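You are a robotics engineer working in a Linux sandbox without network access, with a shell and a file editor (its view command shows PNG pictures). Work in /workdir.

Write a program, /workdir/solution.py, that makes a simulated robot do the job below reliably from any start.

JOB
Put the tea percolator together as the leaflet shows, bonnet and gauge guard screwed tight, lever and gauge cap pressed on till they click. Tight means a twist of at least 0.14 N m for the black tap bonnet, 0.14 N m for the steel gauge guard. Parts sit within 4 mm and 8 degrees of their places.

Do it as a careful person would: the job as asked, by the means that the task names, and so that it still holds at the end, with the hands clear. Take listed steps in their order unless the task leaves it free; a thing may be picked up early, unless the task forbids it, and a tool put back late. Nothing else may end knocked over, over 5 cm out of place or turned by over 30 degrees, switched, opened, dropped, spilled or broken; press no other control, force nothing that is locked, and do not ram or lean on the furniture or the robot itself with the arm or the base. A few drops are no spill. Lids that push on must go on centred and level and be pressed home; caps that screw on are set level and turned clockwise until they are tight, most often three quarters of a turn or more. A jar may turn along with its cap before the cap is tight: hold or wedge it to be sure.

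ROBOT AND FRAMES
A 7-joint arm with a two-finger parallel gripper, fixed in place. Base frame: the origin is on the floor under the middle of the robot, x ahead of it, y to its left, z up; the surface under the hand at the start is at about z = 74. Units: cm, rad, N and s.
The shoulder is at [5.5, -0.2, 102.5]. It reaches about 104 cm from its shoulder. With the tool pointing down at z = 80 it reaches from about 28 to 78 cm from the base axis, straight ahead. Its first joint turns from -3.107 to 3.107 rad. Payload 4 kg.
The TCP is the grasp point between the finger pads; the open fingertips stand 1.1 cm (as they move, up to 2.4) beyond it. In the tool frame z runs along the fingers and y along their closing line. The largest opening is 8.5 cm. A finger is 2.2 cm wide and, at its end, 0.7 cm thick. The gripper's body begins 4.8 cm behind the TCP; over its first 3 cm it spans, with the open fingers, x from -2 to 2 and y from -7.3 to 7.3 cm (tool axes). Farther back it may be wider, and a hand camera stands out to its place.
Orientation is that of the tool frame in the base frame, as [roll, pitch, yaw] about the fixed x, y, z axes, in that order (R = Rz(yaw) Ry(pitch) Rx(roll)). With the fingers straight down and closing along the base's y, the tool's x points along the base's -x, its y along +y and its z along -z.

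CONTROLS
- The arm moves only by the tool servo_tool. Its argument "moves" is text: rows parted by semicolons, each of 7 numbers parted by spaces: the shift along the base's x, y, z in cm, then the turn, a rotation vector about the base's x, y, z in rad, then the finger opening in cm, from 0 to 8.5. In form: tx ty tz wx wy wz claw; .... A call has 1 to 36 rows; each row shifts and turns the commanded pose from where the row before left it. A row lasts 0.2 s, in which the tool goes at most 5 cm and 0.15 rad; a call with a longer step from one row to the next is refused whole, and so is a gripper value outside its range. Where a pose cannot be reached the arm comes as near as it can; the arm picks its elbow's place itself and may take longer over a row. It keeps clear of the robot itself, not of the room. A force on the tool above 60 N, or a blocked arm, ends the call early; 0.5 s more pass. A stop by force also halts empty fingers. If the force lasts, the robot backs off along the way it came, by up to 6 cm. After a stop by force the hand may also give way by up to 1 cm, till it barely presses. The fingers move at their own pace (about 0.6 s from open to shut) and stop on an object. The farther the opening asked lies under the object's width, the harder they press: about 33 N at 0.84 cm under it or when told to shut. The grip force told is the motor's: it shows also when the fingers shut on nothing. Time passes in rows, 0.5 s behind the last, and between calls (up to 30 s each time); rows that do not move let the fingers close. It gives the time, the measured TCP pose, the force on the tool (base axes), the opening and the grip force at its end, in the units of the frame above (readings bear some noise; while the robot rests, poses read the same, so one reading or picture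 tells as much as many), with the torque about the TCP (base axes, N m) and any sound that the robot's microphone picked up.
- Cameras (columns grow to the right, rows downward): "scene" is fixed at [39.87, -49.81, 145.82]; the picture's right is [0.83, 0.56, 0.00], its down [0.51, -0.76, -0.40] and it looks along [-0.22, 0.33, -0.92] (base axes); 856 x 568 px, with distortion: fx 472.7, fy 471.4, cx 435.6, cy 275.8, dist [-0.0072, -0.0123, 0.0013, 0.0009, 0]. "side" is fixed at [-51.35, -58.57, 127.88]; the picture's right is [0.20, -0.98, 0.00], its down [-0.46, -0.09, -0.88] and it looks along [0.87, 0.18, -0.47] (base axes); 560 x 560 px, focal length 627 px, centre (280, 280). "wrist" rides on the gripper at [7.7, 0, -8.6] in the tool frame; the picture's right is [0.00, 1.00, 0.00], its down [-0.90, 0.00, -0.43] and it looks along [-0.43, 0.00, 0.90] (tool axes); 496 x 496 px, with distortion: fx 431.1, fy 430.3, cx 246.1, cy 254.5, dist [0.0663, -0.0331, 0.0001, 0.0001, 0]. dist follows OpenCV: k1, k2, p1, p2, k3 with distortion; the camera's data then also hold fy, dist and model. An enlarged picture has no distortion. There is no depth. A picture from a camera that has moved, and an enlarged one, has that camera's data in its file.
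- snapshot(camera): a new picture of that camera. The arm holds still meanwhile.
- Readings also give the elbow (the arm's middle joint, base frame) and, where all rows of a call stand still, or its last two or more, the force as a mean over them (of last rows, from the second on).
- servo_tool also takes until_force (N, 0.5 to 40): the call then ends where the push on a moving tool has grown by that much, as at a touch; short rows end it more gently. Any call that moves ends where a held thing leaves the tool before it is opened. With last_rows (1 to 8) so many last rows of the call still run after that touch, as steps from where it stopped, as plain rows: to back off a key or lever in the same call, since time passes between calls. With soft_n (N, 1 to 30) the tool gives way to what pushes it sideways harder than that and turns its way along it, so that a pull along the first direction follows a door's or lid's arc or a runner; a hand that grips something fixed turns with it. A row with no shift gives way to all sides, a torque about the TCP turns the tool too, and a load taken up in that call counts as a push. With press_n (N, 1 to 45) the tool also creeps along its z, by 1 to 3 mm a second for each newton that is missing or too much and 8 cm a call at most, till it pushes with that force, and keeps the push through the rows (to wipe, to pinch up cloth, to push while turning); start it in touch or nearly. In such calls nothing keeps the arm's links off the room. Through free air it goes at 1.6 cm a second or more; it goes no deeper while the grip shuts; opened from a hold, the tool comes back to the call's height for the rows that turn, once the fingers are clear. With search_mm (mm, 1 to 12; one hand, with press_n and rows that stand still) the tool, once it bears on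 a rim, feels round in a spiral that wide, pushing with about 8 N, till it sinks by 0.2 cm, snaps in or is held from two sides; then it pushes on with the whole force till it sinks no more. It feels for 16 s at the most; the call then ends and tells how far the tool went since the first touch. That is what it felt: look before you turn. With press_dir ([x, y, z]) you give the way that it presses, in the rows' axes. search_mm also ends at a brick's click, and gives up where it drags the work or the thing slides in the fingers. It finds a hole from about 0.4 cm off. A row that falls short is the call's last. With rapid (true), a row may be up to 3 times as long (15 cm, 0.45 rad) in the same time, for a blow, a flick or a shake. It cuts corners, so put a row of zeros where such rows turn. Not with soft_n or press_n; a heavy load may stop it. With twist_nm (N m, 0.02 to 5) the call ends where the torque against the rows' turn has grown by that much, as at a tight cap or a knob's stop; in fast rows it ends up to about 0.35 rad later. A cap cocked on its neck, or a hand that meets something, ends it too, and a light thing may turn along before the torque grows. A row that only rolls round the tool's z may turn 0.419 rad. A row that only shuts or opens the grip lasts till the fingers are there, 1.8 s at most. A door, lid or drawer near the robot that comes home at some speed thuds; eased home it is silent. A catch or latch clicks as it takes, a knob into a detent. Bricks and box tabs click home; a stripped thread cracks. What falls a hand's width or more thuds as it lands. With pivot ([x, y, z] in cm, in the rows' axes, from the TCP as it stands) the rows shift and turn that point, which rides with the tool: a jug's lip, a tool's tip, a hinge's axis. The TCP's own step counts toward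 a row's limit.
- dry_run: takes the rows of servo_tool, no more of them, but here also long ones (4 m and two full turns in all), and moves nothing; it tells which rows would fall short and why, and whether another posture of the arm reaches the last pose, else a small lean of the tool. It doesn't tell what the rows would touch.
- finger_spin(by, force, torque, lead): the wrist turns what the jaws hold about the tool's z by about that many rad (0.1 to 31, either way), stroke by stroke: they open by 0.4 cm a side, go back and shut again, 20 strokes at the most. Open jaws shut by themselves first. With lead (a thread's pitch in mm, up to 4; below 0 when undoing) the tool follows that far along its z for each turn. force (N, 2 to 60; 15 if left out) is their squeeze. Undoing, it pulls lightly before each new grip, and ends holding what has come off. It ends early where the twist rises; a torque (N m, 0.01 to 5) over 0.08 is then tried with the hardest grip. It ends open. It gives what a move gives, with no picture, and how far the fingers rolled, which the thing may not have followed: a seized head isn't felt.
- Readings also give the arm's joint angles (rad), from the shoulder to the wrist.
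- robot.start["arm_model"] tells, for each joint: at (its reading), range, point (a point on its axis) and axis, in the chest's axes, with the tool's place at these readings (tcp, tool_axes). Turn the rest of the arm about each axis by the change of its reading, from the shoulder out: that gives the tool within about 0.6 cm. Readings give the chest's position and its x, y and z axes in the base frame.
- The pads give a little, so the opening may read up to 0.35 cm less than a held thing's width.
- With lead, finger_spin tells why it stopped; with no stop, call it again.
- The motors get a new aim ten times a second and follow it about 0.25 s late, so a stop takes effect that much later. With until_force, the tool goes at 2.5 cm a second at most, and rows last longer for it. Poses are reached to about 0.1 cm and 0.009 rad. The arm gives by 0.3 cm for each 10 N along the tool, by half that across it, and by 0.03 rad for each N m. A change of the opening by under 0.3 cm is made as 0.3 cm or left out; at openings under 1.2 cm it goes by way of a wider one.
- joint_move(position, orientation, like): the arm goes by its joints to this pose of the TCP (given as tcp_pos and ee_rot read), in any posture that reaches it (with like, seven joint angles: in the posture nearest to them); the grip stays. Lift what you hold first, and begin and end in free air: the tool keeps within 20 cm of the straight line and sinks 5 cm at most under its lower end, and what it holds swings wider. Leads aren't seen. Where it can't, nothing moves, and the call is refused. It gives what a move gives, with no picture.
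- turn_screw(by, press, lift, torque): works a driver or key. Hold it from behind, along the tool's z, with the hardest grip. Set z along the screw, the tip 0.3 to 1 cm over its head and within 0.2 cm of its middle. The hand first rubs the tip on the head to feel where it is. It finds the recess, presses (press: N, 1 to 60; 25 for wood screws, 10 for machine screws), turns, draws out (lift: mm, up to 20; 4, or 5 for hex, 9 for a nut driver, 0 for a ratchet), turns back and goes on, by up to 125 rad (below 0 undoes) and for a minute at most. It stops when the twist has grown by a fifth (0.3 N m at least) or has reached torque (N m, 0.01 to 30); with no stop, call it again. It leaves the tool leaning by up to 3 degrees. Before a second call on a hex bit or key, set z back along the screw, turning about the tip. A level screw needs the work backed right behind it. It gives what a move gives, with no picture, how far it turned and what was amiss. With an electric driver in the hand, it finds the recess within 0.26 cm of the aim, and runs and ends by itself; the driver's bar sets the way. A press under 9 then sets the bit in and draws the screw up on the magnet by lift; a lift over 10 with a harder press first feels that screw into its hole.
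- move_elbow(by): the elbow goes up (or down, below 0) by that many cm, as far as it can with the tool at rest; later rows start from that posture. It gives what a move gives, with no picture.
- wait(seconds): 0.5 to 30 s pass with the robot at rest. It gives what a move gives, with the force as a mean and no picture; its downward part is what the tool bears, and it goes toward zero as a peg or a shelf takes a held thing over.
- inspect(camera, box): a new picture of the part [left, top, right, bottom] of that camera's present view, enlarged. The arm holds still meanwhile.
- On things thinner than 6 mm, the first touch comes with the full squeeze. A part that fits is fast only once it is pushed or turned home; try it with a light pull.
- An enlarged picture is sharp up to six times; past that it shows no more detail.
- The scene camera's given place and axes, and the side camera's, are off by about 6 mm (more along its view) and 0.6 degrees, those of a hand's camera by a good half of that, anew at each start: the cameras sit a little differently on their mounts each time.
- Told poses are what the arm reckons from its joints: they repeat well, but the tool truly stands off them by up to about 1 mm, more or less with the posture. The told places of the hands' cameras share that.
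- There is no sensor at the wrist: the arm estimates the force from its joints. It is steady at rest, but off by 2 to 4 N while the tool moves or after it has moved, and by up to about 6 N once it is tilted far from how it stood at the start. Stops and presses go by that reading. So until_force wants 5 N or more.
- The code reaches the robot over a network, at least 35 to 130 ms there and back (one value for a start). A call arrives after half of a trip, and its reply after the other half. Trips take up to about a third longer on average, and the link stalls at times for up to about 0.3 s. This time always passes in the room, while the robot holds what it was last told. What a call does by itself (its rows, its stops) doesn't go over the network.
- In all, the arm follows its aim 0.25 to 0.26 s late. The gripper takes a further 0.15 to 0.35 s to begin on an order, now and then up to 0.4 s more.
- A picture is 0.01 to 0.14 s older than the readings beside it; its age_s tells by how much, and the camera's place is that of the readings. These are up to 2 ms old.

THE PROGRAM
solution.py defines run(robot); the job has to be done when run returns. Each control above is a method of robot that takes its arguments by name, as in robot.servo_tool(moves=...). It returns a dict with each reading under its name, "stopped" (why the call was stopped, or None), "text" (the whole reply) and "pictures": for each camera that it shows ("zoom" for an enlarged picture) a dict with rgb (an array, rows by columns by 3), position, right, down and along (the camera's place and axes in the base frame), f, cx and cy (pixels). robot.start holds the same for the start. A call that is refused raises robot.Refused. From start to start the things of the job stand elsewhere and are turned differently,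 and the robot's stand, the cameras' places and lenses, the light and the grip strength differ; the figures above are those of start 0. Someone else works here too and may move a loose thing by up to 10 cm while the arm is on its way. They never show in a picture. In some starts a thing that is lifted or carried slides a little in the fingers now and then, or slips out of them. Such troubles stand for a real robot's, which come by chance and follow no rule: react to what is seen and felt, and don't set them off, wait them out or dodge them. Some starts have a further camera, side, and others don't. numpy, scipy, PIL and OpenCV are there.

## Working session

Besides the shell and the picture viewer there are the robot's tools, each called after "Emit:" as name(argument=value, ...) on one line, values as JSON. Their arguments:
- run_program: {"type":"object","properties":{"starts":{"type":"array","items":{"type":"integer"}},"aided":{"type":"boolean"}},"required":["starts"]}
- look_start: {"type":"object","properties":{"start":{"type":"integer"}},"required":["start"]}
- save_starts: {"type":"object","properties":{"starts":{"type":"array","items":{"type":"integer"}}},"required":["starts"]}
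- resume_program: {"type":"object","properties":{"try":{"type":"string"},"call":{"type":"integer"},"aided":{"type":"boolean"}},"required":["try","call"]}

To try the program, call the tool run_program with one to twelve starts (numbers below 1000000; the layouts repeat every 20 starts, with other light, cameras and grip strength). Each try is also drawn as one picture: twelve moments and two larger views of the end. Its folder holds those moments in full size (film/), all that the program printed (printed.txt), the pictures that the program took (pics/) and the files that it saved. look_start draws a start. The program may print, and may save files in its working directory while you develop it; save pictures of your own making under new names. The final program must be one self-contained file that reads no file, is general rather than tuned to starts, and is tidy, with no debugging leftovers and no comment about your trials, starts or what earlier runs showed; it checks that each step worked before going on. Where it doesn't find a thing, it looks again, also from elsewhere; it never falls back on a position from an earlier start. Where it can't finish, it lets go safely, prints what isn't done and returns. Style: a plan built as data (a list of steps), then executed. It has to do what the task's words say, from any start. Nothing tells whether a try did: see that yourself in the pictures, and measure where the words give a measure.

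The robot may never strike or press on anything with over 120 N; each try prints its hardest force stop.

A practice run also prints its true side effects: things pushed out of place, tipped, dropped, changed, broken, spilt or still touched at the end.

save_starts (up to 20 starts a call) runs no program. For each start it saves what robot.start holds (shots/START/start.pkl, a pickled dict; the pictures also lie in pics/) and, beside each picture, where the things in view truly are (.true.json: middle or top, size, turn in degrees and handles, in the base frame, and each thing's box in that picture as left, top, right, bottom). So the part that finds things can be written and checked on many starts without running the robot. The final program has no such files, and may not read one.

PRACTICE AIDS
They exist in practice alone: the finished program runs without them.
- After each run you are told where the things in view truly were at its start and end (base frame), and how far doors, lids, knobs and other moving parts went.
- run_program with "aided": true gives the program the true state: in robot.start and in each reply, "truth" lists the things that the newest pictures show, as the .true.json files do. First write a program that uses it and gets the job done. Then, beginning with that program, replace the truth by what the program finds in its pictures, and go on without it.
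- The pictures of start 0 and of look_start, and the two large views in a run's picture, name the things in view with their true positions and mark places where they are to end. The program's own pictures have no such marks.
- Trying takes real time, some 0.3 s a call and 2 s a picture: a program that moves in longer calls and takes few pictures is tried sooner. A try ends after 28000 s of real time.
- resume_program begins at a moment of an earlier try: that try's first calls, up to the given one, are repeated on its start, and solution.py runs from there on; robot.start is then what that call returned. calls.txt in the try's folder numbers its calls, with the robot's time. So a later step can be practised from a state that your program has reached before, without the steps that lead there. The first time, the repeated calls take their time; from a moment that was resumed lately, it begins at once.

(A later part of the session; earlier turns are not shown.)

```bash
cd /workdir; cat src/f_job.py
```

```text
@dataclass
class Step:
    """One step of the leaflet. Heights are those of the part's foot over the table."""
    part: str
    socket: str             # the socket of the body that it goes into, if any
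    guide: str              # the fitted part that it goes into or onto, if any
    mouth: float            # the height at which it meets its place
    seat: float             # the height at which it is home
    grip: float             # how far over its foot the fingertips are
    width: float            # its width there
    squeeze: float = .9     # how much narrower than that the fingers are told to shut
    finish: str = 'set'     # 'set', 'screw' or 'click'
    push: float = 0.        # the force with which it is pressed home
    collar: float = 0.      # for a part too slim to be tightened by its top: the height of its collar
    sideways: bool = False  # whether it comes in from the side, under the tap


PLAN = [
    Step('drip pan', 'tap', '', 1.2, .8, .85, 5.6, sideways=True),
    Step('valve cup', 'tap', '', 12.2, 10.2, 2.2, 1.94, .8),
    Step('plunger', '', 'valve cup', 13.2, 11, 3.2, .8, .6),
    Step('bonnet', 'tap', 'plunger', 14.4, 11.2, .6, 4, finish='screw'),
    Step('lever', '', 'plunger', 16.6, 14, 3.2, .98, finish='click', push=24),
    Step('seal', 'gauge', '', 11.85, 11.2, .85, 1.2, .55),
    Step('guard', 'gauge', '', 12.8, 10.8, 8, 2.06, finish='screw', collar=2.2),
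    Step('tube', '', 'guard', 19.8, 12.8, 7.3, 1.2, .55),
    Step('cap', '', 'guard', 21.4, 18.9, .3, 2.8, finish='click', push=16),
    Step('stem', 'well', '', 8.9, 8, 10.8, 1),
    Step('basket', '', 'stem', 20.8, 15.5, 2, 1.8),
    Step('cover', '', 'stem', 20.8, 18.9, .9, 2.16),
    Step('lid', '', 'body', 22.5, 21.7, 3, 3.15, push=8),
]
# The flat ring round each socket: its place along the pipe, its radii and its height.
SOCKETS = {'tap': (TAP, 1.19, 1.595, 12.2), 'gauge': (GAUGE, .775, 1., 11.85), 'well': (POT, 2.89, 3.3, 8.9)}
TABLE, TRAY = 74., .4
THREAD, TURNS, STROKE = .6, 3, 5.4      # a thread's depth and turns; how far the wrist turns at a time
TIGHT, HALT = .14, .4                   # N m: the twist that is asked for, and the one at which a turn is ended
SWIVEL = 2.7                            # the first joint's angle past which it may soon meet its stop
ATTEMPTS = 10
DOWN = [0, 0, -1]


@dataclass
class Grip:
    """A way to hold a part: the tool's pose in the part's frame, the width held, and how awkward it is."""
    p: np.ndarray
    R: np.ndarray
    width: float
    cost: float = 0.

    @property
    def opening(self):
        return min(self.width + 1.6, 8.5)

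    def on(self, thing):
        return thing.p + thing.R @ self.p, thing.R @ self.R


@dataclass
class Twists:
    """The arm's readings of the twist on a part. They are noisy, and have an offset that the idle ones tell."""
    idle: list
    taken: list = field(default_factory=list)

    def note(self, reply):
        self.taken.append(HALT if reply['stopped'] else min(reply['moment'][2] - np.median(self.idle), HALT))

    def tight(self):
        """Whether the last readings show more than the twist that is asked for, beyond their noise."""
        return any(np.mean(self.taken[-n:]) > TIGHT + .26 / np.sqrt(n) for n in (4, 12, 24) if n <= len(self.taken))


def grips(step):
    """The ways to hold an upright part. The pan is held near an end, with the hand leaning clear of the tap."""
    tip, ways = fingertip(step.width), []
    if step.sideways:
        for end, out, lean in product((1, -1), (3.6, 4., 4.4), np.radians([10, 14, 18, 24, 30])):
            p = 0, end * (out + tip * np.sin(lean)), step.grip + tip * np.cos(lean) + 1.1 * np.sin(lean)
            ways.append(Grip(np.array(p), tool(-end * np.pi / 2, -lean), step.width))
        return ways
    turns = range(0, 360, 15) if SHAPES[step.part].round else (90, 270)
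    for azimuth, lean in product(np.radians(turns), np.radians([0, 10, -10, 17, -17, 24, -24, 32, -32])):
        R = tool(azimuth, lean)
        p = (step.grip + .7 * abs(np.sin(lean))) * UP - R @ (.4 * np.sign(lean), 0, tip)
        ways.append(Grip(p, R, step.width, 1.2 * abs(lean)))
    return ways


def leaning_grips(thing, side, angle, cost):
    """The ways, the best first, to hold a fallen part so that it can be turned by `angle`, rising from `side`."""
    shape, skin, ways = thing.shape, thing.skin(), []
    ends, heights = (np.eye(3), raising(side, angle)), np.arange(.05, shape.height, .1)
    spine, radii = thing.p + np.outer(heights, thing.R[:, 2]), shape.radius_at(heights)
    shares = (.33, .42, .5, .58, .67) if angle else (0,)
    for share, flip, along, past in product(shares, (0, 1), np.linspace(0, shape.height, 11), (-.4, -.25, -.1, .3, .8)):
        R = tool(side + flip * np.pi, (1 - 2 * flip) * share * angle)
        tips = thing.p + along * thing.R[:, 2] + past * R[:, 2]
        x, _, z = ((spine - tips) @ R).T
        covered = radii[(np.abs(x) < 1.1) & (z < 0) & (z > -3.4)]
        width = 2 * covered.max(initial=0)
        contact = .1 * np.sum(covered > max(width / 2 - .17, 0))
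        if contact < .65 or width > 7:
            continue
        p = tips - fingertip(width) * R[:, 2]
        gaps = np.array([Q[2] @ p - (skin @ Q[2]).min() - hand_depths(Q @ R, width) for Q in ends])
        if gaps.min() > .12 and gaps[:, 12:].min() > 2.2 and room(skin, p, R, width + 1.6) > .35:
            worth = .5 * min(contact, 1.8) + .5 * min(gaps.min(), .6) - .8 * share
            ways.append(Grip(thing.local(p), thing.R.T @ R, width, cost - worth))
    return sorted(ways, key=lambda grip: grip.cost)


def raising(side, angle):
    """The turn that raises what points to `side`."""
    return turn(turn(side * UP) @ (0, -angle, 0))


def turnings(thing):
    """How a fallen part can be turned: the side that rises, the angle, and the cost of what is left undone.

    From its top it is turned onto its side. A stubby one that is turned most of the way settles by itself.
    One that is hemmed in is first taken out as it lies.
    """
    shape, side = thing.shape, heading(thing.R[:, 2])
    if thing.tilt > 2.1:
        sides = [side] if thing.tilt < 3 else np.radians(range(0, 360, 30))
        return [(side, angle, cost) for side in sides for angle, cost in ((thing.tilt - np.pi / 2, 0), (0, 5))]
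    full = [(side, thing.tilt), (side + np.pi, np.pi - thing.tilt)] if shape.reversible else [(side, thing.tilt)]
    shorts = [(0, 0), (.35, 2.5)] if shape.height < 3.5 * shape.radius else [(0, 0)]
    return [(side, angle - short, cost) for side, angle in full for short, cost in shorts] + [(side, 0, 5)]


def at_rest(thing):
    """A part's measured pose, set plumb where it nearly is, and onto the tray or the table where it is near them."""
    if thing.shape.reversible and thing.tilt > 2.1:
        thing = thing.moved(spin=np.pi * thing.R[:, 0])
    plumb = np.pi * round(thing.tilt / np.pi)
    if abs(thing.tilt - plumb) * thing.shape.reach < .25:
        thing = thing.tipped_to(plumb)
    height = thing.bottom - TABLE
    return thing.moved((TRAY * (height > TRAY / 2) - height) * UP) if height < 1.6 * TRAY else thing


def unstopped(reply):
    if reply['stopped']:
        raise Trouble('it has slipped out' if 'left the tool' in reply['stopped'] else 'the arm is stopped on its way')


class Job:
    def __init__(self, robot):
        self.robot, self.arm = robot, Arm(robot)
        self.loose, self.fitted = {}, {}    # the things whose pose is known
        self.traces = {}                    # for each part the poses to try first if it is lost
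        self.views = []                     # places on the table, each with how it was viewed and how it looked
        self.fallen = set()                 # the parts that have left the fingers and may lie in any way
        self.lost = set()                   # the parts for which a search was in vain
        self.bumps = []                     # points at which the fingers met something
        self.bench = []                     # free places on the tray
        self.held = self.grip = self.origin = None
        self.wary = False                   # whether the hand feels its way down

    @property
    def body(self):
        return self.fitted['body']

    # Getting about

    def things(self, but=None):
        return [thing for name, thing in {**self.loose, **self.fitted}.items() if name != but]

    def obstacles(self, near, but=None):
        points = np.vstack([thing.skin() for thing in self.things(but)] + self.bumps)
        return points[np.linalg.norm((points - near)[:, :2], axis=1) < 16 + .8 * (points[:, 2] - TABLE)]

    def cruise(self):
        """The TCP's height at which the hand and what it holds pass over everything."""
        top = max([TABLE + RIM] + [thing.p[2] + thing.shape.height for thing in self.things()])
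        return top + 3.5 + max(2.4, np.linalg.norm(self.held.p) if self.held else 0)

    def go(self, p, R=None, **options):
        unstopped(self.arm.move(p, R, **options))

    def unwind(self, p, R):
        """Brings a shoulder that has swivelled round back to its usual posture, high over p. Gives whether it could."""
        arm, height = self.arm, self.cruise() + 8
        LOG.say('JUMP', p, arm.p, arm.q)  #DEV
        self.go(arm.within_reach(np.r_[arm.p[:2], height], arm.R))
        return arm.jump(arm.within_reach(np.r_[p[:2], height], R), R)

    def travel_over(self, p, R, opening=None):
        """Goes up, and round the base to a place over p."""
        arm, height = self.arm, self.cruise()
        if arm.p[2] < height - .5:
            self.go(arm.within_reach(np.r_[arm.p[:2], height], arm.R))
        arm.opening = arm.opening if opening is None else opening
        over = arm.within_reach(np.r_[p[:2], max(p[2], height)], R)
        unstopped(arm.swing(over, R))
        if not arm.at(over, R):
            if not self.unwind(p, R):
                raise Trouble('the arm cannot get there')
        elif abs(arm.q[0]) > SWIVEL:
            self.unwind(p, R)

    def descend(self, p, R):
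        care = dict(step=1, until_force=18) if self.wary else {}
        if np.linalg.norm(self.arm.p - p) > .3:
            self.go(p, R, **care)
        if np.linalg.norm(self.arm.p - p) > .4:
            self.arm.rebase()
            self.go(p, R, **care)
        if not self.arm.at(p, R):
            raise Trouble('the arm does not get there')

    def travel(self, p, R, opening=None):
        self.travel_over(p, R, opening)
        self.descend(p, R)

    def look_down(self, point, height):
        p, R = self.arm.overhead(np.r_[point[:2], TABLE + height])
        self.travel(self.arm.within_reach(p, R), R, 8.5)

    def look_at(self, point, azimuth):
        """Goes close over a point, with the camera on the side `azimuth`."""
        points, R = self.obstacles(point), tool(azimuth)
        p = self.arm.within_reach(point + 9 * UP, R)
        if np.linalg.norm(self.body.local(p)[:2]) < 7:
            p[2] = max(p[2], TABLE + RIM + 6)
        opening = 8.5 if room(points, p, R, 8.5) > 1.2 else 4
        while min(room(points, p + rise * UP, R, opening) for rise in (0, 3, 6)) < 1.2:
            p = p + .5 * UP
        self.travel(p, R, opening)

    # Finding the body and the places on it

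    def find_body(self):
        rim = circle(7.6, RIM - .1, 240)
        scene = Shot(self.robot.snapshot(camera='scene')['pictures']['scene'])
        guesses = [self.body.p] if self.fitted else []
        guesses += [p for p, _, _ in Area([scene], (40, 0), 60, .2).candidates(rim, TABLE, 1)]
        for guess in guesses + [turn(azimuth * UP) @ (50, 0, 0) for azimuth in (0, -.7, .7, -1.4, 1.4)]:
            for _ in range(2):
                self.look_down(guess * (1 - 7 / np.hypot(*guess[:2])), 46)
                shot = self.arm.snapshot()
                (p, _, score), = Area([shot], shot.eye, 22, .08).candidates(rim, TABLE, 1)
                moved, guess = np.linalg.norm((p - guess)[:2]), p
                if moved < 4 or score < .5:
                    break
            poses = [Thing(BODY, p, turn(yaw * UP)) for yaw in np.radians(np.arange(0, 360, 1.5))]
            shares = [shot.match(placed(BODY.edges, body.p, body.R), 2)[2].mean() for body in poses]
            body, share = find_near([shot], poses[np.argmax(shares)], .2, self.things('body'), spin=.03)
            LOG.say('body', score, max(shares), np.sort(shares)[-12], share, body.p, np.degrees(heading(body.R[:, 0])))  #DEV
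            if score > .5 and share > .35:
                before = self.fitted.setdefault('body', body)
                for name, thing in self.fitted.items():
                    self.fitted[name] = Thing(thing.shape, body.p + body.R @ before.local(thing.p),
                                              body.R @ before.R.T @ thing.R)
                return
        raise Trouble('the body is not found')

    def check_body(self):
        """Makes sure that the body still stands there, if the held part is slim enough to see it past."""
        if self.held.shape.radius < 2.5:
            shot, others = self.arm.snapshot(), self.things('body') + [self.held_thing()]
            LOG.say('moved?', len(seen_edges(self.body, shot, others)), find_near([shot], self.body, .4, others)[1])  #DEV
            if len(seen_edges(self.body, shot, others)) > 80 and find_near([shot], self.body, .4, others)[1] < .38:
                raise Trouble('the body is not seen where it was')

    def measure(self, step):
        """Looks at the step's place from two sides. Gives where the part is to enter and where it is to end."""
        arm, guide, outline, entries, ends = self.arm, self.fitted.get(step.guide), [], [], []
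        if step.socket:
            along, inner, outer, height = SOCKETS[step.socket]
            ring = top = self.body.p + self.body.R @ (along, 0, height)
            outline += list(top + circle(outer, 0)[:, :3])
        if guide:
            top = guide.p + guide.shape.height * UP
            outline += [point for point in guide.skin() if point[2] > top[2] - 4]
        for side in (1, -1):
            self.look_at(top, heading(side * self.body.R[:, 1]))
            shot = arm.zoom(outline, .9)
            if step.socket:
                ends.append(find_ring([shot], ring, inner, outer, .7))
            if guide:
                found, share = find_near([shot], guide, .6, self.things(step.guide))
                LOG.say('guide', step.guide, found.p, found.p - guide.p, share)  #DEV
                if share < .3:
                    raise Trouble(f'the {step.guide} is not seen in its place')
                entries.append(found.p)
        entries, ends = entries or ends, ends or entries
        LOG.say('bias', step.part, (ends[1] - ends[0]) / 2 @ arm.R, (entries[1] - entries[0]) / 2 @ arm.R, 'mean', np.mean(entries, 0), np.mean(ends, 0), 'true', LOG.site(self.body.local(ends[0])[0]))  #DEV
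        if max(np.linalg.norm(a - b) for a, b in (entries, ends)) > (.5 if self.views else .9):
< truncated lines 292-527 >
..., np.round((found.middle - held.middle) @ arm.R, 2), t and np.round((t['centre'] - held.middle) @ arm.R, 2), t and t['tilt'], '#', LOG.n)  #DEV
            self.held = Thing(held.shape, (found.p - arm.p) @ arm.R, arm.R.T @ found.R)

    # Setting a part down

    def pose_for(self, p, R):
        """The tool's pose that puts the held part's foot at p, turned by R."""
        R = R @ self.held.R.T
        return p - R @ self.held.p, R

    def held_thing(self):
        return Thing(self.held.shape, self.arm.p + self.arm.R @ self.held.p, self.arm.R @ self.held.R)

    def level(self):
        """The height of the held part's foot over the table."""
        return self.held_thing().p[2] - TABLE

    def open_hand(self, margin=1.):
        self.arm.move(opening=max(self.arm.opening, self.grip.width + margin), rest=3)
        self.held = None

    def put_down(self, step, place):
        p, R = self.pose_for(place.p, place.R)
        self.travel(p + 4 * UP, R)
        self.check_grip(step)
        p, R = self.pose_for(place.p, place.R)
        self.arm.move(p - 1.5 * UP, R, step=.4, until_force=6)
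        self.relax()
        self.open_hand(1.4)
        LOG.held = None  #DEV
        self.traces[step.part] = [place]
        self.go(self.arm.p + 5 * UP, step=1.5)

    def stand_up(self, step):
        """Takes a fallen part, turns it toward its foot as far as the hand can, and sets it on the bench."""
        name, thing, ways = step.part, self.loose[step.part], []
        free = [p for p in self.bench if all(np.hypot(*(self.obstacles(p, name) - p).T[:2]) > thing.shape.radius + 1)]
        options = turnings(thing) if free else []
        for side, angle, cost in options:
            turned = [Thing(thing.shape, thing.p, turn(yaw * UP) @ raising(side, angle) @ thing.R)
                      for yaw in np.radians(range(0, 360, 20))]
            goals = [goal.moved(p - np.r_[goal.middle[:2], goal.bottom]) for goal in turned for p in free]
            ways += [(grip, goals) for grip in leaning_grips(thing, side, angle, cost)[:300 // len(options)]]
        if not ways:
            raise Stuck('it has fallen and cannot be stood up')
        grip, goal = self.choose(name, ways)
        p, R = grip.on(thing)
        self.travel(p + 6 * UP, R, grip.opening)
        self.grasp(step, thing, grip)
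        self.put_down(step, goal)

    # Fitting a part

    def way_out(self, R):
        """The way from under the tap toward the hand, for the held pan turned by R."""
        way = self.pose_for(np.zeros(3), R)[0] * (1, 1, 0)
        return 9 * way / np.linalg.norm(way)

    def feel(self, p, R):
        """Moves slowly, and no farther where something is in the way."""
        self.arm.move(p, R, step=1, rest=1, until_force=8)
        if np.linalg.norm(self.arm.p - p) > 1:
            raise Trouble('it meets something on its way')

    def carry(self, step, goal, entry):
        """Brings the held part to just over its place. The pan comes in from the side, under the tap."""
        p, aside = entry + (step.mouth + .4) * UP, self.way_out(goal.R) if step.sideways else 0
        if np.linalg.norm(self.held_thing().p - p) > 7:
            over, R = self.pose_for(p + aside + (6 if step.sideways else 3.5) * UP, goal.R)
            self.travel_over(over, R)
            self.check_body()
            self.descend(over, R)
            self.check_grip(step)
            if step.sideways:
                self.feel(*self.pose_for(p + aside, goal.R))
        self.feel(*self.pose_for(p, goal.R))

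    def press(self, force):
        self.arm.move(rest=8, press_n=force, press_dir=DOWN)
        self.relax()

    def relax(self):
        """Takes back the push that the arm still exerts."""
        self.arm.aim_p = self.arm.p - .03 * max(self.arm.force[2] - 1.5, 0) * UP
        self.arm.move(self.arm.p)

    def lower(self, step, goal, entry, end):
        """Lowers the part into its place. Where it stands on the edge it is lifted and tried a little aside."""
        arm, stop = self.arm, step.seat + THREAD * (step.finish == 'screw')
        gentle = step.squeeze < .9 and not step.guide
        depth = stop - (.1 if gentle else .7)
        for x, y in (0, 0), (.2, 0), (-.2, 0), (0, .2), (0, -.2), (.4, 0), (-.4, 0):
            aside = tool(heading(arm.R[:, 0])) @ (x, y, 0)
            start = entry + aside + (step.mouth + .4) * UP
            if x or y:
                self.lift(step.mouth + .4 - self.level())
            arm.settle(*self.pose_for(start, goal.R))
            touched = arm.move(arm.aim_p + end + aside + depth * UP - start, step=.3, until_force=6)['stopped']
            LOG.say('touch', step.part, self.held_thing().p - end, stop)  #DEV
            if self.level() > stop + .2 or not self.holding():
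                self.check_grip(step)
            if not (touched or gentle):
                raise Trouble('its seat is not felt')
            if self.level() > stop + .2:
                self.press(11)
                LOG.say('NUDGED', step.part, self.held_thing().p - end, stop)  #DEV
            if self.level() < stop + (.9 if step.finish == 'click' else .38):
                return
        raise Trouble('it does not go in')

    def click(self, step):
        for force in step.push, 1.4 * step.push:
            self.press(force)
            LOG.say('pressed', step.part, self.held_thing().p - TABLE * UP, self.arm.heard)  #DEV
            if any('snap' in sound or 'click' in sound for sound in self.arm.heard):
                return
        raise Trouble('it does not click')

    def roll(self, angle, swing, drop=0., **options):
        """Turns the hand clockwise about the vertical while it sinks by `drop`. Gives the angle that it went."""
        arm, before, n = self.arm, heading(self.arm.R[:, 0]), int(np.ceil(abs(angle) / swing))
        arm.send([[0, 0, -drop / n, 0, 0, -angle / n, arm.opening]] * n, **options)
        return angle / 2 + wrap(before - heading(arm.R[:, 0]) - angle / 2)

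    def regrip(self, step, tips, azimuth):
        """Lets go of a part on its thread and grips it again, upright, with the fingertips at `tips`."""
        arm, p = self.arm, tips + fingertip(step.width) * UP
        arm.move(opening=step.width + .9, rest=3)
        if arm.R[2, 2] > -.998:
            arm.move(p + .3 * UP, tool(heading(arm.R[:, 0])))
        angle = arm.winding(p, arm.R) - wrap(azimuth - arm.outward(p))
        if abs(angle) > .02:
            self.roll(angle, .41)
        arm.move(p, tool(azimuth), step=2)
        arm.settle(p, tool(azimuth))
        arm.move(opening=0, rest=3)

    def screw(self, step, end):
        """Spins the part down its thread stroke by stroke, then turns it slowly until the twist stays high."""
        arm, full, turned, twists = self.arm, TURNS * 2 * np.pi, 0., Twists([self.arm.reply['moment'][2]])

        def tips(angle):
            return end + (step.seat + step.grip + THREAD * max(1 - angle / full, 0)) * UP

        square = arm.R[2, 2] < -.998 and arm.p[2] - fingertip(step.width) - tips(0)[2] < .2
        left = arm.winding(arm.p, arm.R) + STROKE / 2 if square else 0
        for _ in range(70):
            if left < .3:
                self.regrip(step, tips(turned), arm.outward(end) + STROKE / 2)
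                twists.idle.append(arm.reply['moment'][2])
                left = STROKE
            free = turned < full - 1.2
            angle = min(left, full - .9 - turned) if free else .3
            got = self.roll(angle, .3 if free else .05, (tips(turned) - tips(turned + angle))[2], twist_nm=HALT)
            turned, left = turned + got, 0 if free and got < .3 else left - got
            if not free:
                twists.note(arm.reply)
            elif not arm.reply['stopped']:
                twists.idle.append(arm.reply['moment'][2])
            LOG.say('stroke', got, twists.taken[-1] if twists.taken else np.median(twists.idle), turned / 2 / np.pi, arm.p[2] - tips(full)[2] - fingertip(step.width), arm.reply['gripper_force'])  #DEV
            if step.collar and (turned > full + 1 or twists.tight()):
                return self.tighten_by_collar(step, end, Twists(twists.idle))
            if turned > full - .5 and twists.tight():
                return
        raise Stuck('it jams on its thread' if turned < full - .5 else 'it does not get tight')

    def tighten_by_collar(self, step, end, twists):
        """Reaches down a slim part and presses on its collar while turning it."""
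        facing = heading(-self.body.R[:, 0]) + .45
        self.regrip(step, end + (step.seat + step.grip) * UP, facing)
        for _ in range(14):
            self.regrip(step, end + (step.seat + step.collar) * UP, facing)
            self.arm.move(rest=8, press_n=26)
            for _ in range(4):
                self.roll(.2, .05, twist_nm=HALT, press_n=26)
                twists.note(self.arm.reply)
            LOG.say('hard', np.round(twists.taken[-4:], 2).tolist(), self.arm.p - end)  #DEV
            self.relax()
            if twists.tight():
                return
        raise Stuck('it does not get tight')

    def release(self, step, goal):
        """Lets go of a part and makes sure that it sits in its place."""
        arm, name = self.arm, step.part
        self.open_hand()
        self.fitted[name], self.traces[name] = goal, [goal]
        if step.sideways:
            self.go(arm.aim_p + 1.5 * UP)
            self.go(arm.aim_p + np.r_[(arm.p - goal.p)[:2] * 1.8, 2])
        else:
            self.go(np.r_[arm.aim_p[:2], goal.p[2] + goal.shape.height + 6])
        across = arm.R[:, 0] @ self.body.R[:, 1]
        if step.sideways or (step.socket == 'gauge' and abs(across) < .9):
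            self.look_at(goal.p + goal.shape.height * UP, heading(np.copysign(1, across) * self.body.R[:, 1]))
        found, share = self.examine(name, goal, 6 if step.sideways else .5)
        LOG.held = None  #DEV
        if step.finish == 'set' and (share < .25 or np.linalg.norm(found.p - goal.p) > .35):
            del self.fitted[name]
            raise Trouble('it is not seen in its place')
        self.fitted[name] = found if share > .25 else goal

    def prepare(self, step):
        """Makes sure that the loose parts' places are known, and that the step's part stands on its foot."""
        for name in self.missing():
            if name == step.part or name not in self.lost:
                thing = self.search(name)
                if thing:
                    self.loose[name], self.traces[name] = thing, [thing]
                else:
                    self.lost.add(name)
        if step.part not in self.loose:
            raise Stuck('it is not found')
        if not self.bench:
            pan = self.loose['drip pan']
            self.bench = [np.r_[(pan.p + y * pan.R[:, 1])[:2], TABLE + TRAY] for y in (-3, 0, 3)]
        if 'drip pan' in self.fitted and len(self.views) < 3:
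            front = self.body.p + self.body.R @ (GAUGE + 1, 0, 0)
            self.views.append((front, np.pi / 2, self.view(front, np.pi / 2)))
        for _ in range(5):
            if self.loose[step.part].tilt < .6:
                return
            self.stand_up(step)
            found = self.scrutinise(step.part, self.traces[step.part][0], 3)
            if not found:
                raise Trouble('it has rolled away')
            self.loose[step.part] = found
        raise Stuck('it does not stay on its foot')

    def perform(self, step):
        self.prepare(step)
        entry, end = self.measure(step)
        thing = self.loose[step.part]
        if step.finish == 'set' and not step.push and np.linalg.norm(thing.p - end - step.seat * UP) < .2:
            self.fitted[step.part] = self.loose.pop(step.part)
            return
        goal = self.take(step, end)
        self.carry(step, goal, entry)
        self.arm.heard.clear()
        self.lower(step, goal, entry, end)
        if step.finish == 'screw':
            self.screw(step, end)
        elif step.finish == 'click':
            self.click(step)
        elif step.push:
            self.press(step.push)
        self.release(step, goal)

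    def let_go(self, step, put_back):
        """Frees the hand after trouble: what it holds goes back to where it came from."""
        arm = self.arm
        arm.move(rest=3)
        try:
            if put_back and self.held and self.holding():
                self.lift(max(step.mouth + 1 - self.level(), .5))
                held = self.held_thing()
                if step.sideways and np.linalg.norm(self.body.local(held.p) - (TAP, 0, 0)) < 9:
                    self.feel(arm.p + self.way_out(held.R), arm.R)
                self.put_down(step, self.origin)
        except Trouble as why:
            print(f'{step.part}: {why}')
            if self.held and self.holding():
                arm.move(np.r_[arm.p[:2], TABLE], step=.5, until_force=6)
        if self.held:
            last = self.held_thing()
            self.fallen.add(step.part)
            if last.p[2] > TABLE + step.seat - 1 and abs(self.body.local(last.middle)[1]) < 2:
                self.traces[step.part].insert(0, Thing(last.shape, np.r_[last.p[:2], TABLE + step.seat], last.R))
            print('DROPPED', step.part, np.round(self.arm.p, 1), self.arm.heard, '#', LOG.n)  #DEV
        LOG.held = None  #DEV
        if self.grip:
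            self.open_hand(1.6)
        arm.move(arm.p + 4 * UP)

    def do(self, step):
        for attempt in range(ATTEMPTS):
            LOG.say('STEP', step.part, attempt, 'real', time.time() - LOG.t0)  #DEV
            try:
                if attempt and abs(self.arm.q[2]) > 1.2:
                    self.unwind(self.arm.p, self.arm.R)
                if attempt or not self.views:
                    self.find_body()
                if not self.views:
                    self.measure(step)
                    self.survey()
                return self.perform(step)
            except (Trouble, ValueError, cv2.error) as why:
                print(f'{step.part}: {why}; trying again')
                LOG.say('TROUBLE', why, '#', LOG.n)  #DEV
                self.wary = True
                self.let_go(step, True)
                if step.part in self.fitted:
                    return
        raise Stuck('it keeps going wrong')

    def run(self):
        for _ in range(4):
            if self.arm.calibrate():
                break
            self.arm.move(self.arm.p + (5, 3, 1), turn(.4 * UP) @ self.arm.R)
        for number, step in enumerate(PLAN):
            try:
                self.do(step)
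            except (Stuck, Trouble) as why:
                print(f'{step.part}: {why}. Not done:', ', '.join(rest.part for rest in PLAN[number:]))
                self.let_go(step, False)
                break
        self.arm.move(self.arm.within_reach(np.r_[self.arm.p[:2], self.cruise() + 4], self.arm.R))


def run(robot):
    robot = LOG.wrap(robot)  #DEV
    job = Job(robot)  #DEV
    job.run()  #DEV
    return LOG.final(job)  #DEV
    Job(robot).run()
```

```bash
cd /workdir; sed -n 288,532p src/f_job.py
```

```text
                entries.append(found.p)
        entries, ends = entries or ends, ends or entries
        LOG.say('bias', step.part, (ends[1] - ends[0]) / 2 @ arm.R, (entries[1] - entries[0]) / 2 @ arm.R, 'mean', np.mean(entries, 0), np.mean(ends, 0), 'true', LOG.site(self.body.local(ends[0])[0]))  #DEV
        if max(np.linalg.norm(a - b) for a, b in (entries, ends)) > (.5 if self.views else .9):
            raise Trouble('its place is not seen clearly')
        if not self.views:
            arm.swivel_camera(ends[1], (ends[0] - ends[1]) / 2)
        return [np.r_[np.mean(found, 0)[:2], TABLE] for found in (entries, ends)]

    # Finding the parts

    def missing(self):
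        return [step.part for step in PLAN if step.part not in self.loose and step.part not in self.fitted]

    def view(self, centre, across):
        """Pictures of the table round a place, from two points above it on a line at this angle to the arm."""
        shots, way = [], turn((self.arm.outward(centre) + across) * UP)[:, 0]
        for offset in (4, -7):
            self.look_down(centre + offset * way, 44)
            shots.append(self.arm.panorama())
        return shots

    def trays(self):
        return [self.body.p + self.body.R @ (4, y, 0) for y in (-28, 28)]

    def spot(self, name, areas):
        """Notes where an upright part stands, if the areas show it. The tube is sought in the plunger's block."""
        if name != 'tube':
            score, thing = best(area.find(SHAPES[name], TABLE + TRAY, self.things()) for area in areas)
        elif 'plunger' in self.loose:
            hole = self.loose['plunger'].p
            score, thing = best(Area(area.shots, hole, HOLES + 2, area.step).find(
                SHAPES[name], TABLE + TRAY, self.things(), lambda p: abs(np.linalg.norm(p - hole) - HOLES) < .5)
                for area in areas)
        else:
            return
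        LOG.say('found', name, score, thing and thing.p, LOG.error(name, thing))  #DEV
        if score > (.33 if name == 'tube' else .42):
            self.loose[name], self.traces[name] = thing, [thing]

    def spot_all(self, areas):
        """The large parts first, since they hide the small ones; the tube last."""
        sizes = {name: SHAPES[name].radius + SHAPES[name].height / 4 for name in self.missing()}
        for name in sorted(sizes, key=lambda name: (name == 'tube', -sizes[name])):
            self.spot(name, areas)

    def survey(self):
        """Finds the parts that stand upright on the trays beside the body."""
        views = [(centre, 0., self.view(centre, 0.)) for centre in self.trays()]
        self.spot_all([Area([copy(shot) for shot in shots], centre, 25, .08) for centre, _, shots in views])
        if self.missing():
            self.spot_all([Area(self.view(centre, np.pi / 2), centre, 25, .08) for centre in self.trays()])
        self.views = views
        if 'plunger' in self.loose and 'tube' in self.loose:
            a, b = self.loose['plunger'].p, self.loose['tube'].p
            self.bumps += list(placed(BLOCK, (a + b) / 2, turn(heading(b - a) * UP))[:, :3])

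    def close_shots(self, guess, half):
        """Close pictures of a place from three sides, or from those that the hand can get to."""
        shots, top = [], np.r_[guess.middle[:2], guess.skin()[:, 2].max()]
        for side in 0, 2.1, -2.1:
            try:
                self.look_at(top, self.arm.outward(top) + side)
                shots.append(self.arm.zoom(guess.middle, half))
            except Trouble as why:
                print(f'a look is left out: {why}')
        return shots

    def scrutinise(self, name, guess, span, turned=True):
        """Looks closely for a part, `turned` in any way or else as guessed. Gives its pose, if it is there."""
        half, others = guess.shape.reach + span, self.things()
        shots = self.close_shots(guess, half)
        if len(shots) < 2:
            return None
        if turned:
            found = find_anyhow(guess.shape, shots, np.r_[guess.middle[:2], guess.bottom], half, others)
            found = [(score, thing) for score, thing in found if -.6 < thing.bottom - TABLE < 3.4]
        else:
            thing, share = find_free(shots, guess.moved(.8 * UP), span, 1.4, others)
            found = [(share * colour_match(thing, shots, others), thing)]
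        doubt = .03 if name in self.fallen else .3
        weighed = [(score - doubt * (thing.tilt > .6), score, thing) for score, thing in found]
        _, score, thing = best(weighed + [(0., 0., None)])
        LOG.say('close', name, turned, [(round(s, 2), round(np.degrees(t.tilt))) for s, t in found[:6]], thing and thing.middle, LOG.error(name, thing))  #DEV
        if thing: LOG.draw(shots, [placed(seen_edges(thing, s, self.things()), thing.p, thing.R) for s in shots], 'close')  #DEV
        return at_rest(thing) if score > .45 else None

    def hunches(self, name):
        """Where a lost part may be: where the table has changed, the nearest places first, then anywhere."""
        last = self.traces.get(name, [self.body])[0].middle
        around = [self.body.p + self.body.R @ (x, y, 0) for x, y in product((18, -14), (0, -24, 24))]
        views = sorted(self.views, key=lambda view: np.linalg.norm(view[0] - last))
        for centre, across, earlier in views + [(centre, np.pi / 2, []) for centre in [last] + self.trays() + around]:
            floor, shots = np.r_[centre[:2], TABLE + TRAY], self.view(centre, across)
            for shot, old in zip(shots, earlier):
                shot.earlier = old
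            found = find_anyhow(SHAPES[name], shots, floor, 22, self.things())
            LOG.say('wide', name, bool(earlier), [(round(s, 2), np.round(t.middle, 1).tolist()) for s, t in found[:4]], LOG.true(name) and LOG.true(name)['centre'])  #DEV
            yield from [thing for score, thing in found if score > max(.3, .6 * found[0][0])]

    def search(self, name):
        """Looks for a part that has been moved or has fallen. Gives its pose, or None."""
        tried = []
        for guess in self.traces.get(name, []):
            thing = self.scrutinise(name, guess, .8, False)
            if thing:
                return thing
        for guess in self.hunches(name):
            if len(tried) < 12 and all(np.linalg.norm(guess.middle - place) > 1.5 for place in tried):
                tried.append(guess.middle)
                thing = self.scrutinise(name, guess, 1.5)
                if thing:
                    return thing
        return None

    def check_neighbours(self):
        """Forgets the loose parts that the hand camera should show but does not."""
        shot, known = self.arm.snapshot(), len(self.loose)
        for name, thing in list(self.loose.items()):
            others = self.things(name)
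            if shot.unhidden(thing.skin()[::3]).mean() > .8 and len(seen_edges(thing, shot, others)) > 30:
                found, share = find_near([shot], thing, .4, others)
                LOG.say('neighbour', name, share, colour_match(found, [shot], others), LOG.error(name, found))  #DEV
                if share * colour_match(found, [shot], others) < .15:
                    del self.loose[name]
        if len(self.loose) < known:
            raise Trouble('something has been moved')

    def examine(self, name, thing, span, rise=.01):
        """Takes a close picture of a thing. Gives its pose and how well it shows."""
        shot, others = self.arm.zoom(thing.skin(), span + .3), self.things(name)
        found, share = find_near([shot], thing, span, others, rise, 1e-4 if thing.shape.round else .05)
        LOG.say('examine', name, found.p, found.p - thing.p, np.degrees(heading(found.R[:, 0])), share, 1, LOG.error(name, found))  #DEV
        LOG.draw([shot], [placed(seen_edges(found, shot, others), found.p, found.R)], name)  #DEV
        return found, share

    # Taking a part

    def merit(self, p, R, opening, points, wanted):
        """How good a pose is for the hand: room round it and above it, and a wrist that is not wound up."""
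        if self.arm.stretch(p + 7 * UP, R) > .98:
            return -20.
        wrist = abs(self.arm.winding(p, R))
        space = min(room(points, p + rise * UP, R, opening) for rise in (0, 4, 8))
        return min(space, wanted) - .05 * wrist - 3 * (wrist > 2.6) - 20 * (space < -.1)

    def choose(self, name, ways):
        """Of the grips, each with its goals, the grip and goal that leave the hand most room at both ends."""
        thing, known, chosen = self.loose[name], {}, (-10., None, None)
        here, there = self.obstacles(thing.p, name), self.obstacles(ways[0][1][0].p, name)

        def placing(grip, goal):
            p, R = grip.on(goal)
            key = tuple(np.round(np.r_[p, R.ravel(), grip.width], 2))
            if key not in known:
                known[key] = self.merit(p, R, grip.width + 1, there, .8)
            return known[key] - .03 * np.linalg.norm(turn_between(thing.R, goal.R))

        takings = [(self.merit(*grip.on(thing), grip.opening, here, 1.2) - grip.cost, grip, goals)
                   for grip, goals in ways]
        for taking, grip, goals in ranked(takings):
            if taking + .8 > chosen[0] and self.arm.posture(*grip.on(thing)) is not None:
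                for score, goal in ranked((taking + placing(grip, goal), goal) for goal in goals)[:8]:
                    if score > chosen[0] and self.arm.posture(*grip.on(goal)) is not None:
                        chosen = score, grip, goal
        _, grip, goal = chosen
        if not grip:
            raise Stuck('the hand cannot get at it')
        LOG.say('choose', name, grip.cost, grip.p, grip.width, *[(round(np.degrees(heading(np.cross(grip.on(e)[1][:, 1], -UP)))), round(np.degrees(np.arcsin(grip.on(e)[1][2, 0])))) for e in (thing, goal)], self.merit(*grip.on(thing), grip.opening, here, 1.2), self.merit(*grip.on(goal), grip.width + 1, there, .8))  #DEV
        return grip, goal

    def holding(self):
        return self.grip.width / 2 < self.arm.width < self.grip.width + .4 and self.arm.reply['gripper_force'] > 2

    def grasp(self, step, thing, grip, least=.3):
        """Comes down round a part and, if `least` of its outline still fits, grips it and lifts it a little."""
        arm, name = self.arm, step.part
        self.traces[name], self.grip = [thing], grip
        del self.loose[name]
        if arm.move(*grip.on(thing), step=1, rest=1, until_force=10)['stopped']:
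            tips = [arm.p + arm.R @ (0, side * (grip.opening / 2 + .5), fingertip(grip.opening)) for side in (1, -1)]
            rise = arm.p[2] + .35 - grip.on(thing)[0][2]
            if rise > .8:
                self.bumps += tips
                raise Trouble('the fingers meet something')
            thing = thing.moved(max(rise, 0) * UP)
            arm.move(*grip.on(thing))
        arm.settle(*grip.on(thing))
        if self.examine(name, thing, .3, .1)[1] < least:
            raise Trouble('it is not between the fingers')
        arm.move(opening=grip.width - step.squeeze, rest=4)
        if not self.holding():
            raise Trouble('it is not in the fingers')
        self.held, self.origin = Thing(thing.shape, (thing.p - arm.p) @ arm.R * (1, 0, 1), arm.R.T @ thing.R), thing
        if thing.tilt > .5:
            self.held = Thing(thing.shape, (thing.p - arm.p) @ arm.R, self.held.R)
        LOG.held = name  #DEV
        self.lift(3)

    def lift(self, height):
        if self.arm.move(self.arm.aim_p + height * UP, step=1.5, until_force=15)['stopped']:
            self.arm.move(rest=3)
            if self.holding():
                self.held = None
                raise Trouble('it is caught')
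            raise Trouble('it has slipped out')

    def take(self, step, end):
        """Takes an upright part. Gives the pose in which it is to end: at any turn, or in line with the body."""
        name, thing, seat = step.part, self.loose[step.part], end + step.seat * UP
        if thing.shape.round:
            turns = [turn(yaw * UP) @ thing.tipped_to(0).R for yaw in np.radians(range(0, 360, 15))]
        else:
            turns = [turn(np.pi * UP * (self.body.R[:, 0] @ thing.R[:, 0] < 0)) @ self.body.R]
        grip, goal = self.choose(name, [(grip, [Thing(thing.shape, seat, R) for R in turns]) for grip in grips(step)])
        p, R = grip.on(thing)
        self.travel_over(p, R, grip.opening)
        self.check_neighbours()
        self.descend(np.r_[p[:2], thing.p[2] + thing.shape.height + 7], R)
        found, share = self.examine(name, thing, .7)
        if share < .33:
            del self.loose[name]
            raise Trouble('it is not where it was')
        under_tap = step.sideways and np.linalg.norm(found.p - goal.p) < 5
        self.grasp(step, found, grip, 0 if under_tap else share * (.55 if self.wary else .75))
        return goal

    def check_grip(self, step):
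        """Makes sure that the part is still held, and follows it if it has slid in the fingers."""
        if not self.holding():
            raise Trouble('it has slipped out')
        arm, held = self.arm, self.held_thing()
        shot = arm.zoom(held.skin(), 1.5)
        found, share = find_held(shot, held, self.things())
        t = LOG.true(step.part)  #DEV
        LOG.say('in hand', step.part, (found.p - held.p) @ arm.R, np.degrees(turn_between(held.R, found.R)) @ arm.R[:, 1], share, 'true offset', t and (t['centre'] - held.middle) @ arm.R, t and t['tilt'], 'w', arm.width, arm.reply['gripper_force'])  #DEV
        LOG.held_at(shot, step.part, held)  #DEV
        LOG.draw([shot], [placed(seen_edges(found, shot), found.p, found.R)], 'held')  #DEV
        if share > .3 and np.linalg.norm(found.p - held.p) > .25:
            print('SLID', step.part, np.round((found.middle - held.middle) @ arm.R, 2), t and np.round((t['centre'] - held.middle) @ arm.R, 2), t and t['tilt'], '#', LOG.n)  #DEV
            self.held = Thing(held.shape, (found.p - arm.p) @ arm.R, arm.R.T @ found.R)

    # Setting a part down

    def pose_for(self, p, R):
```

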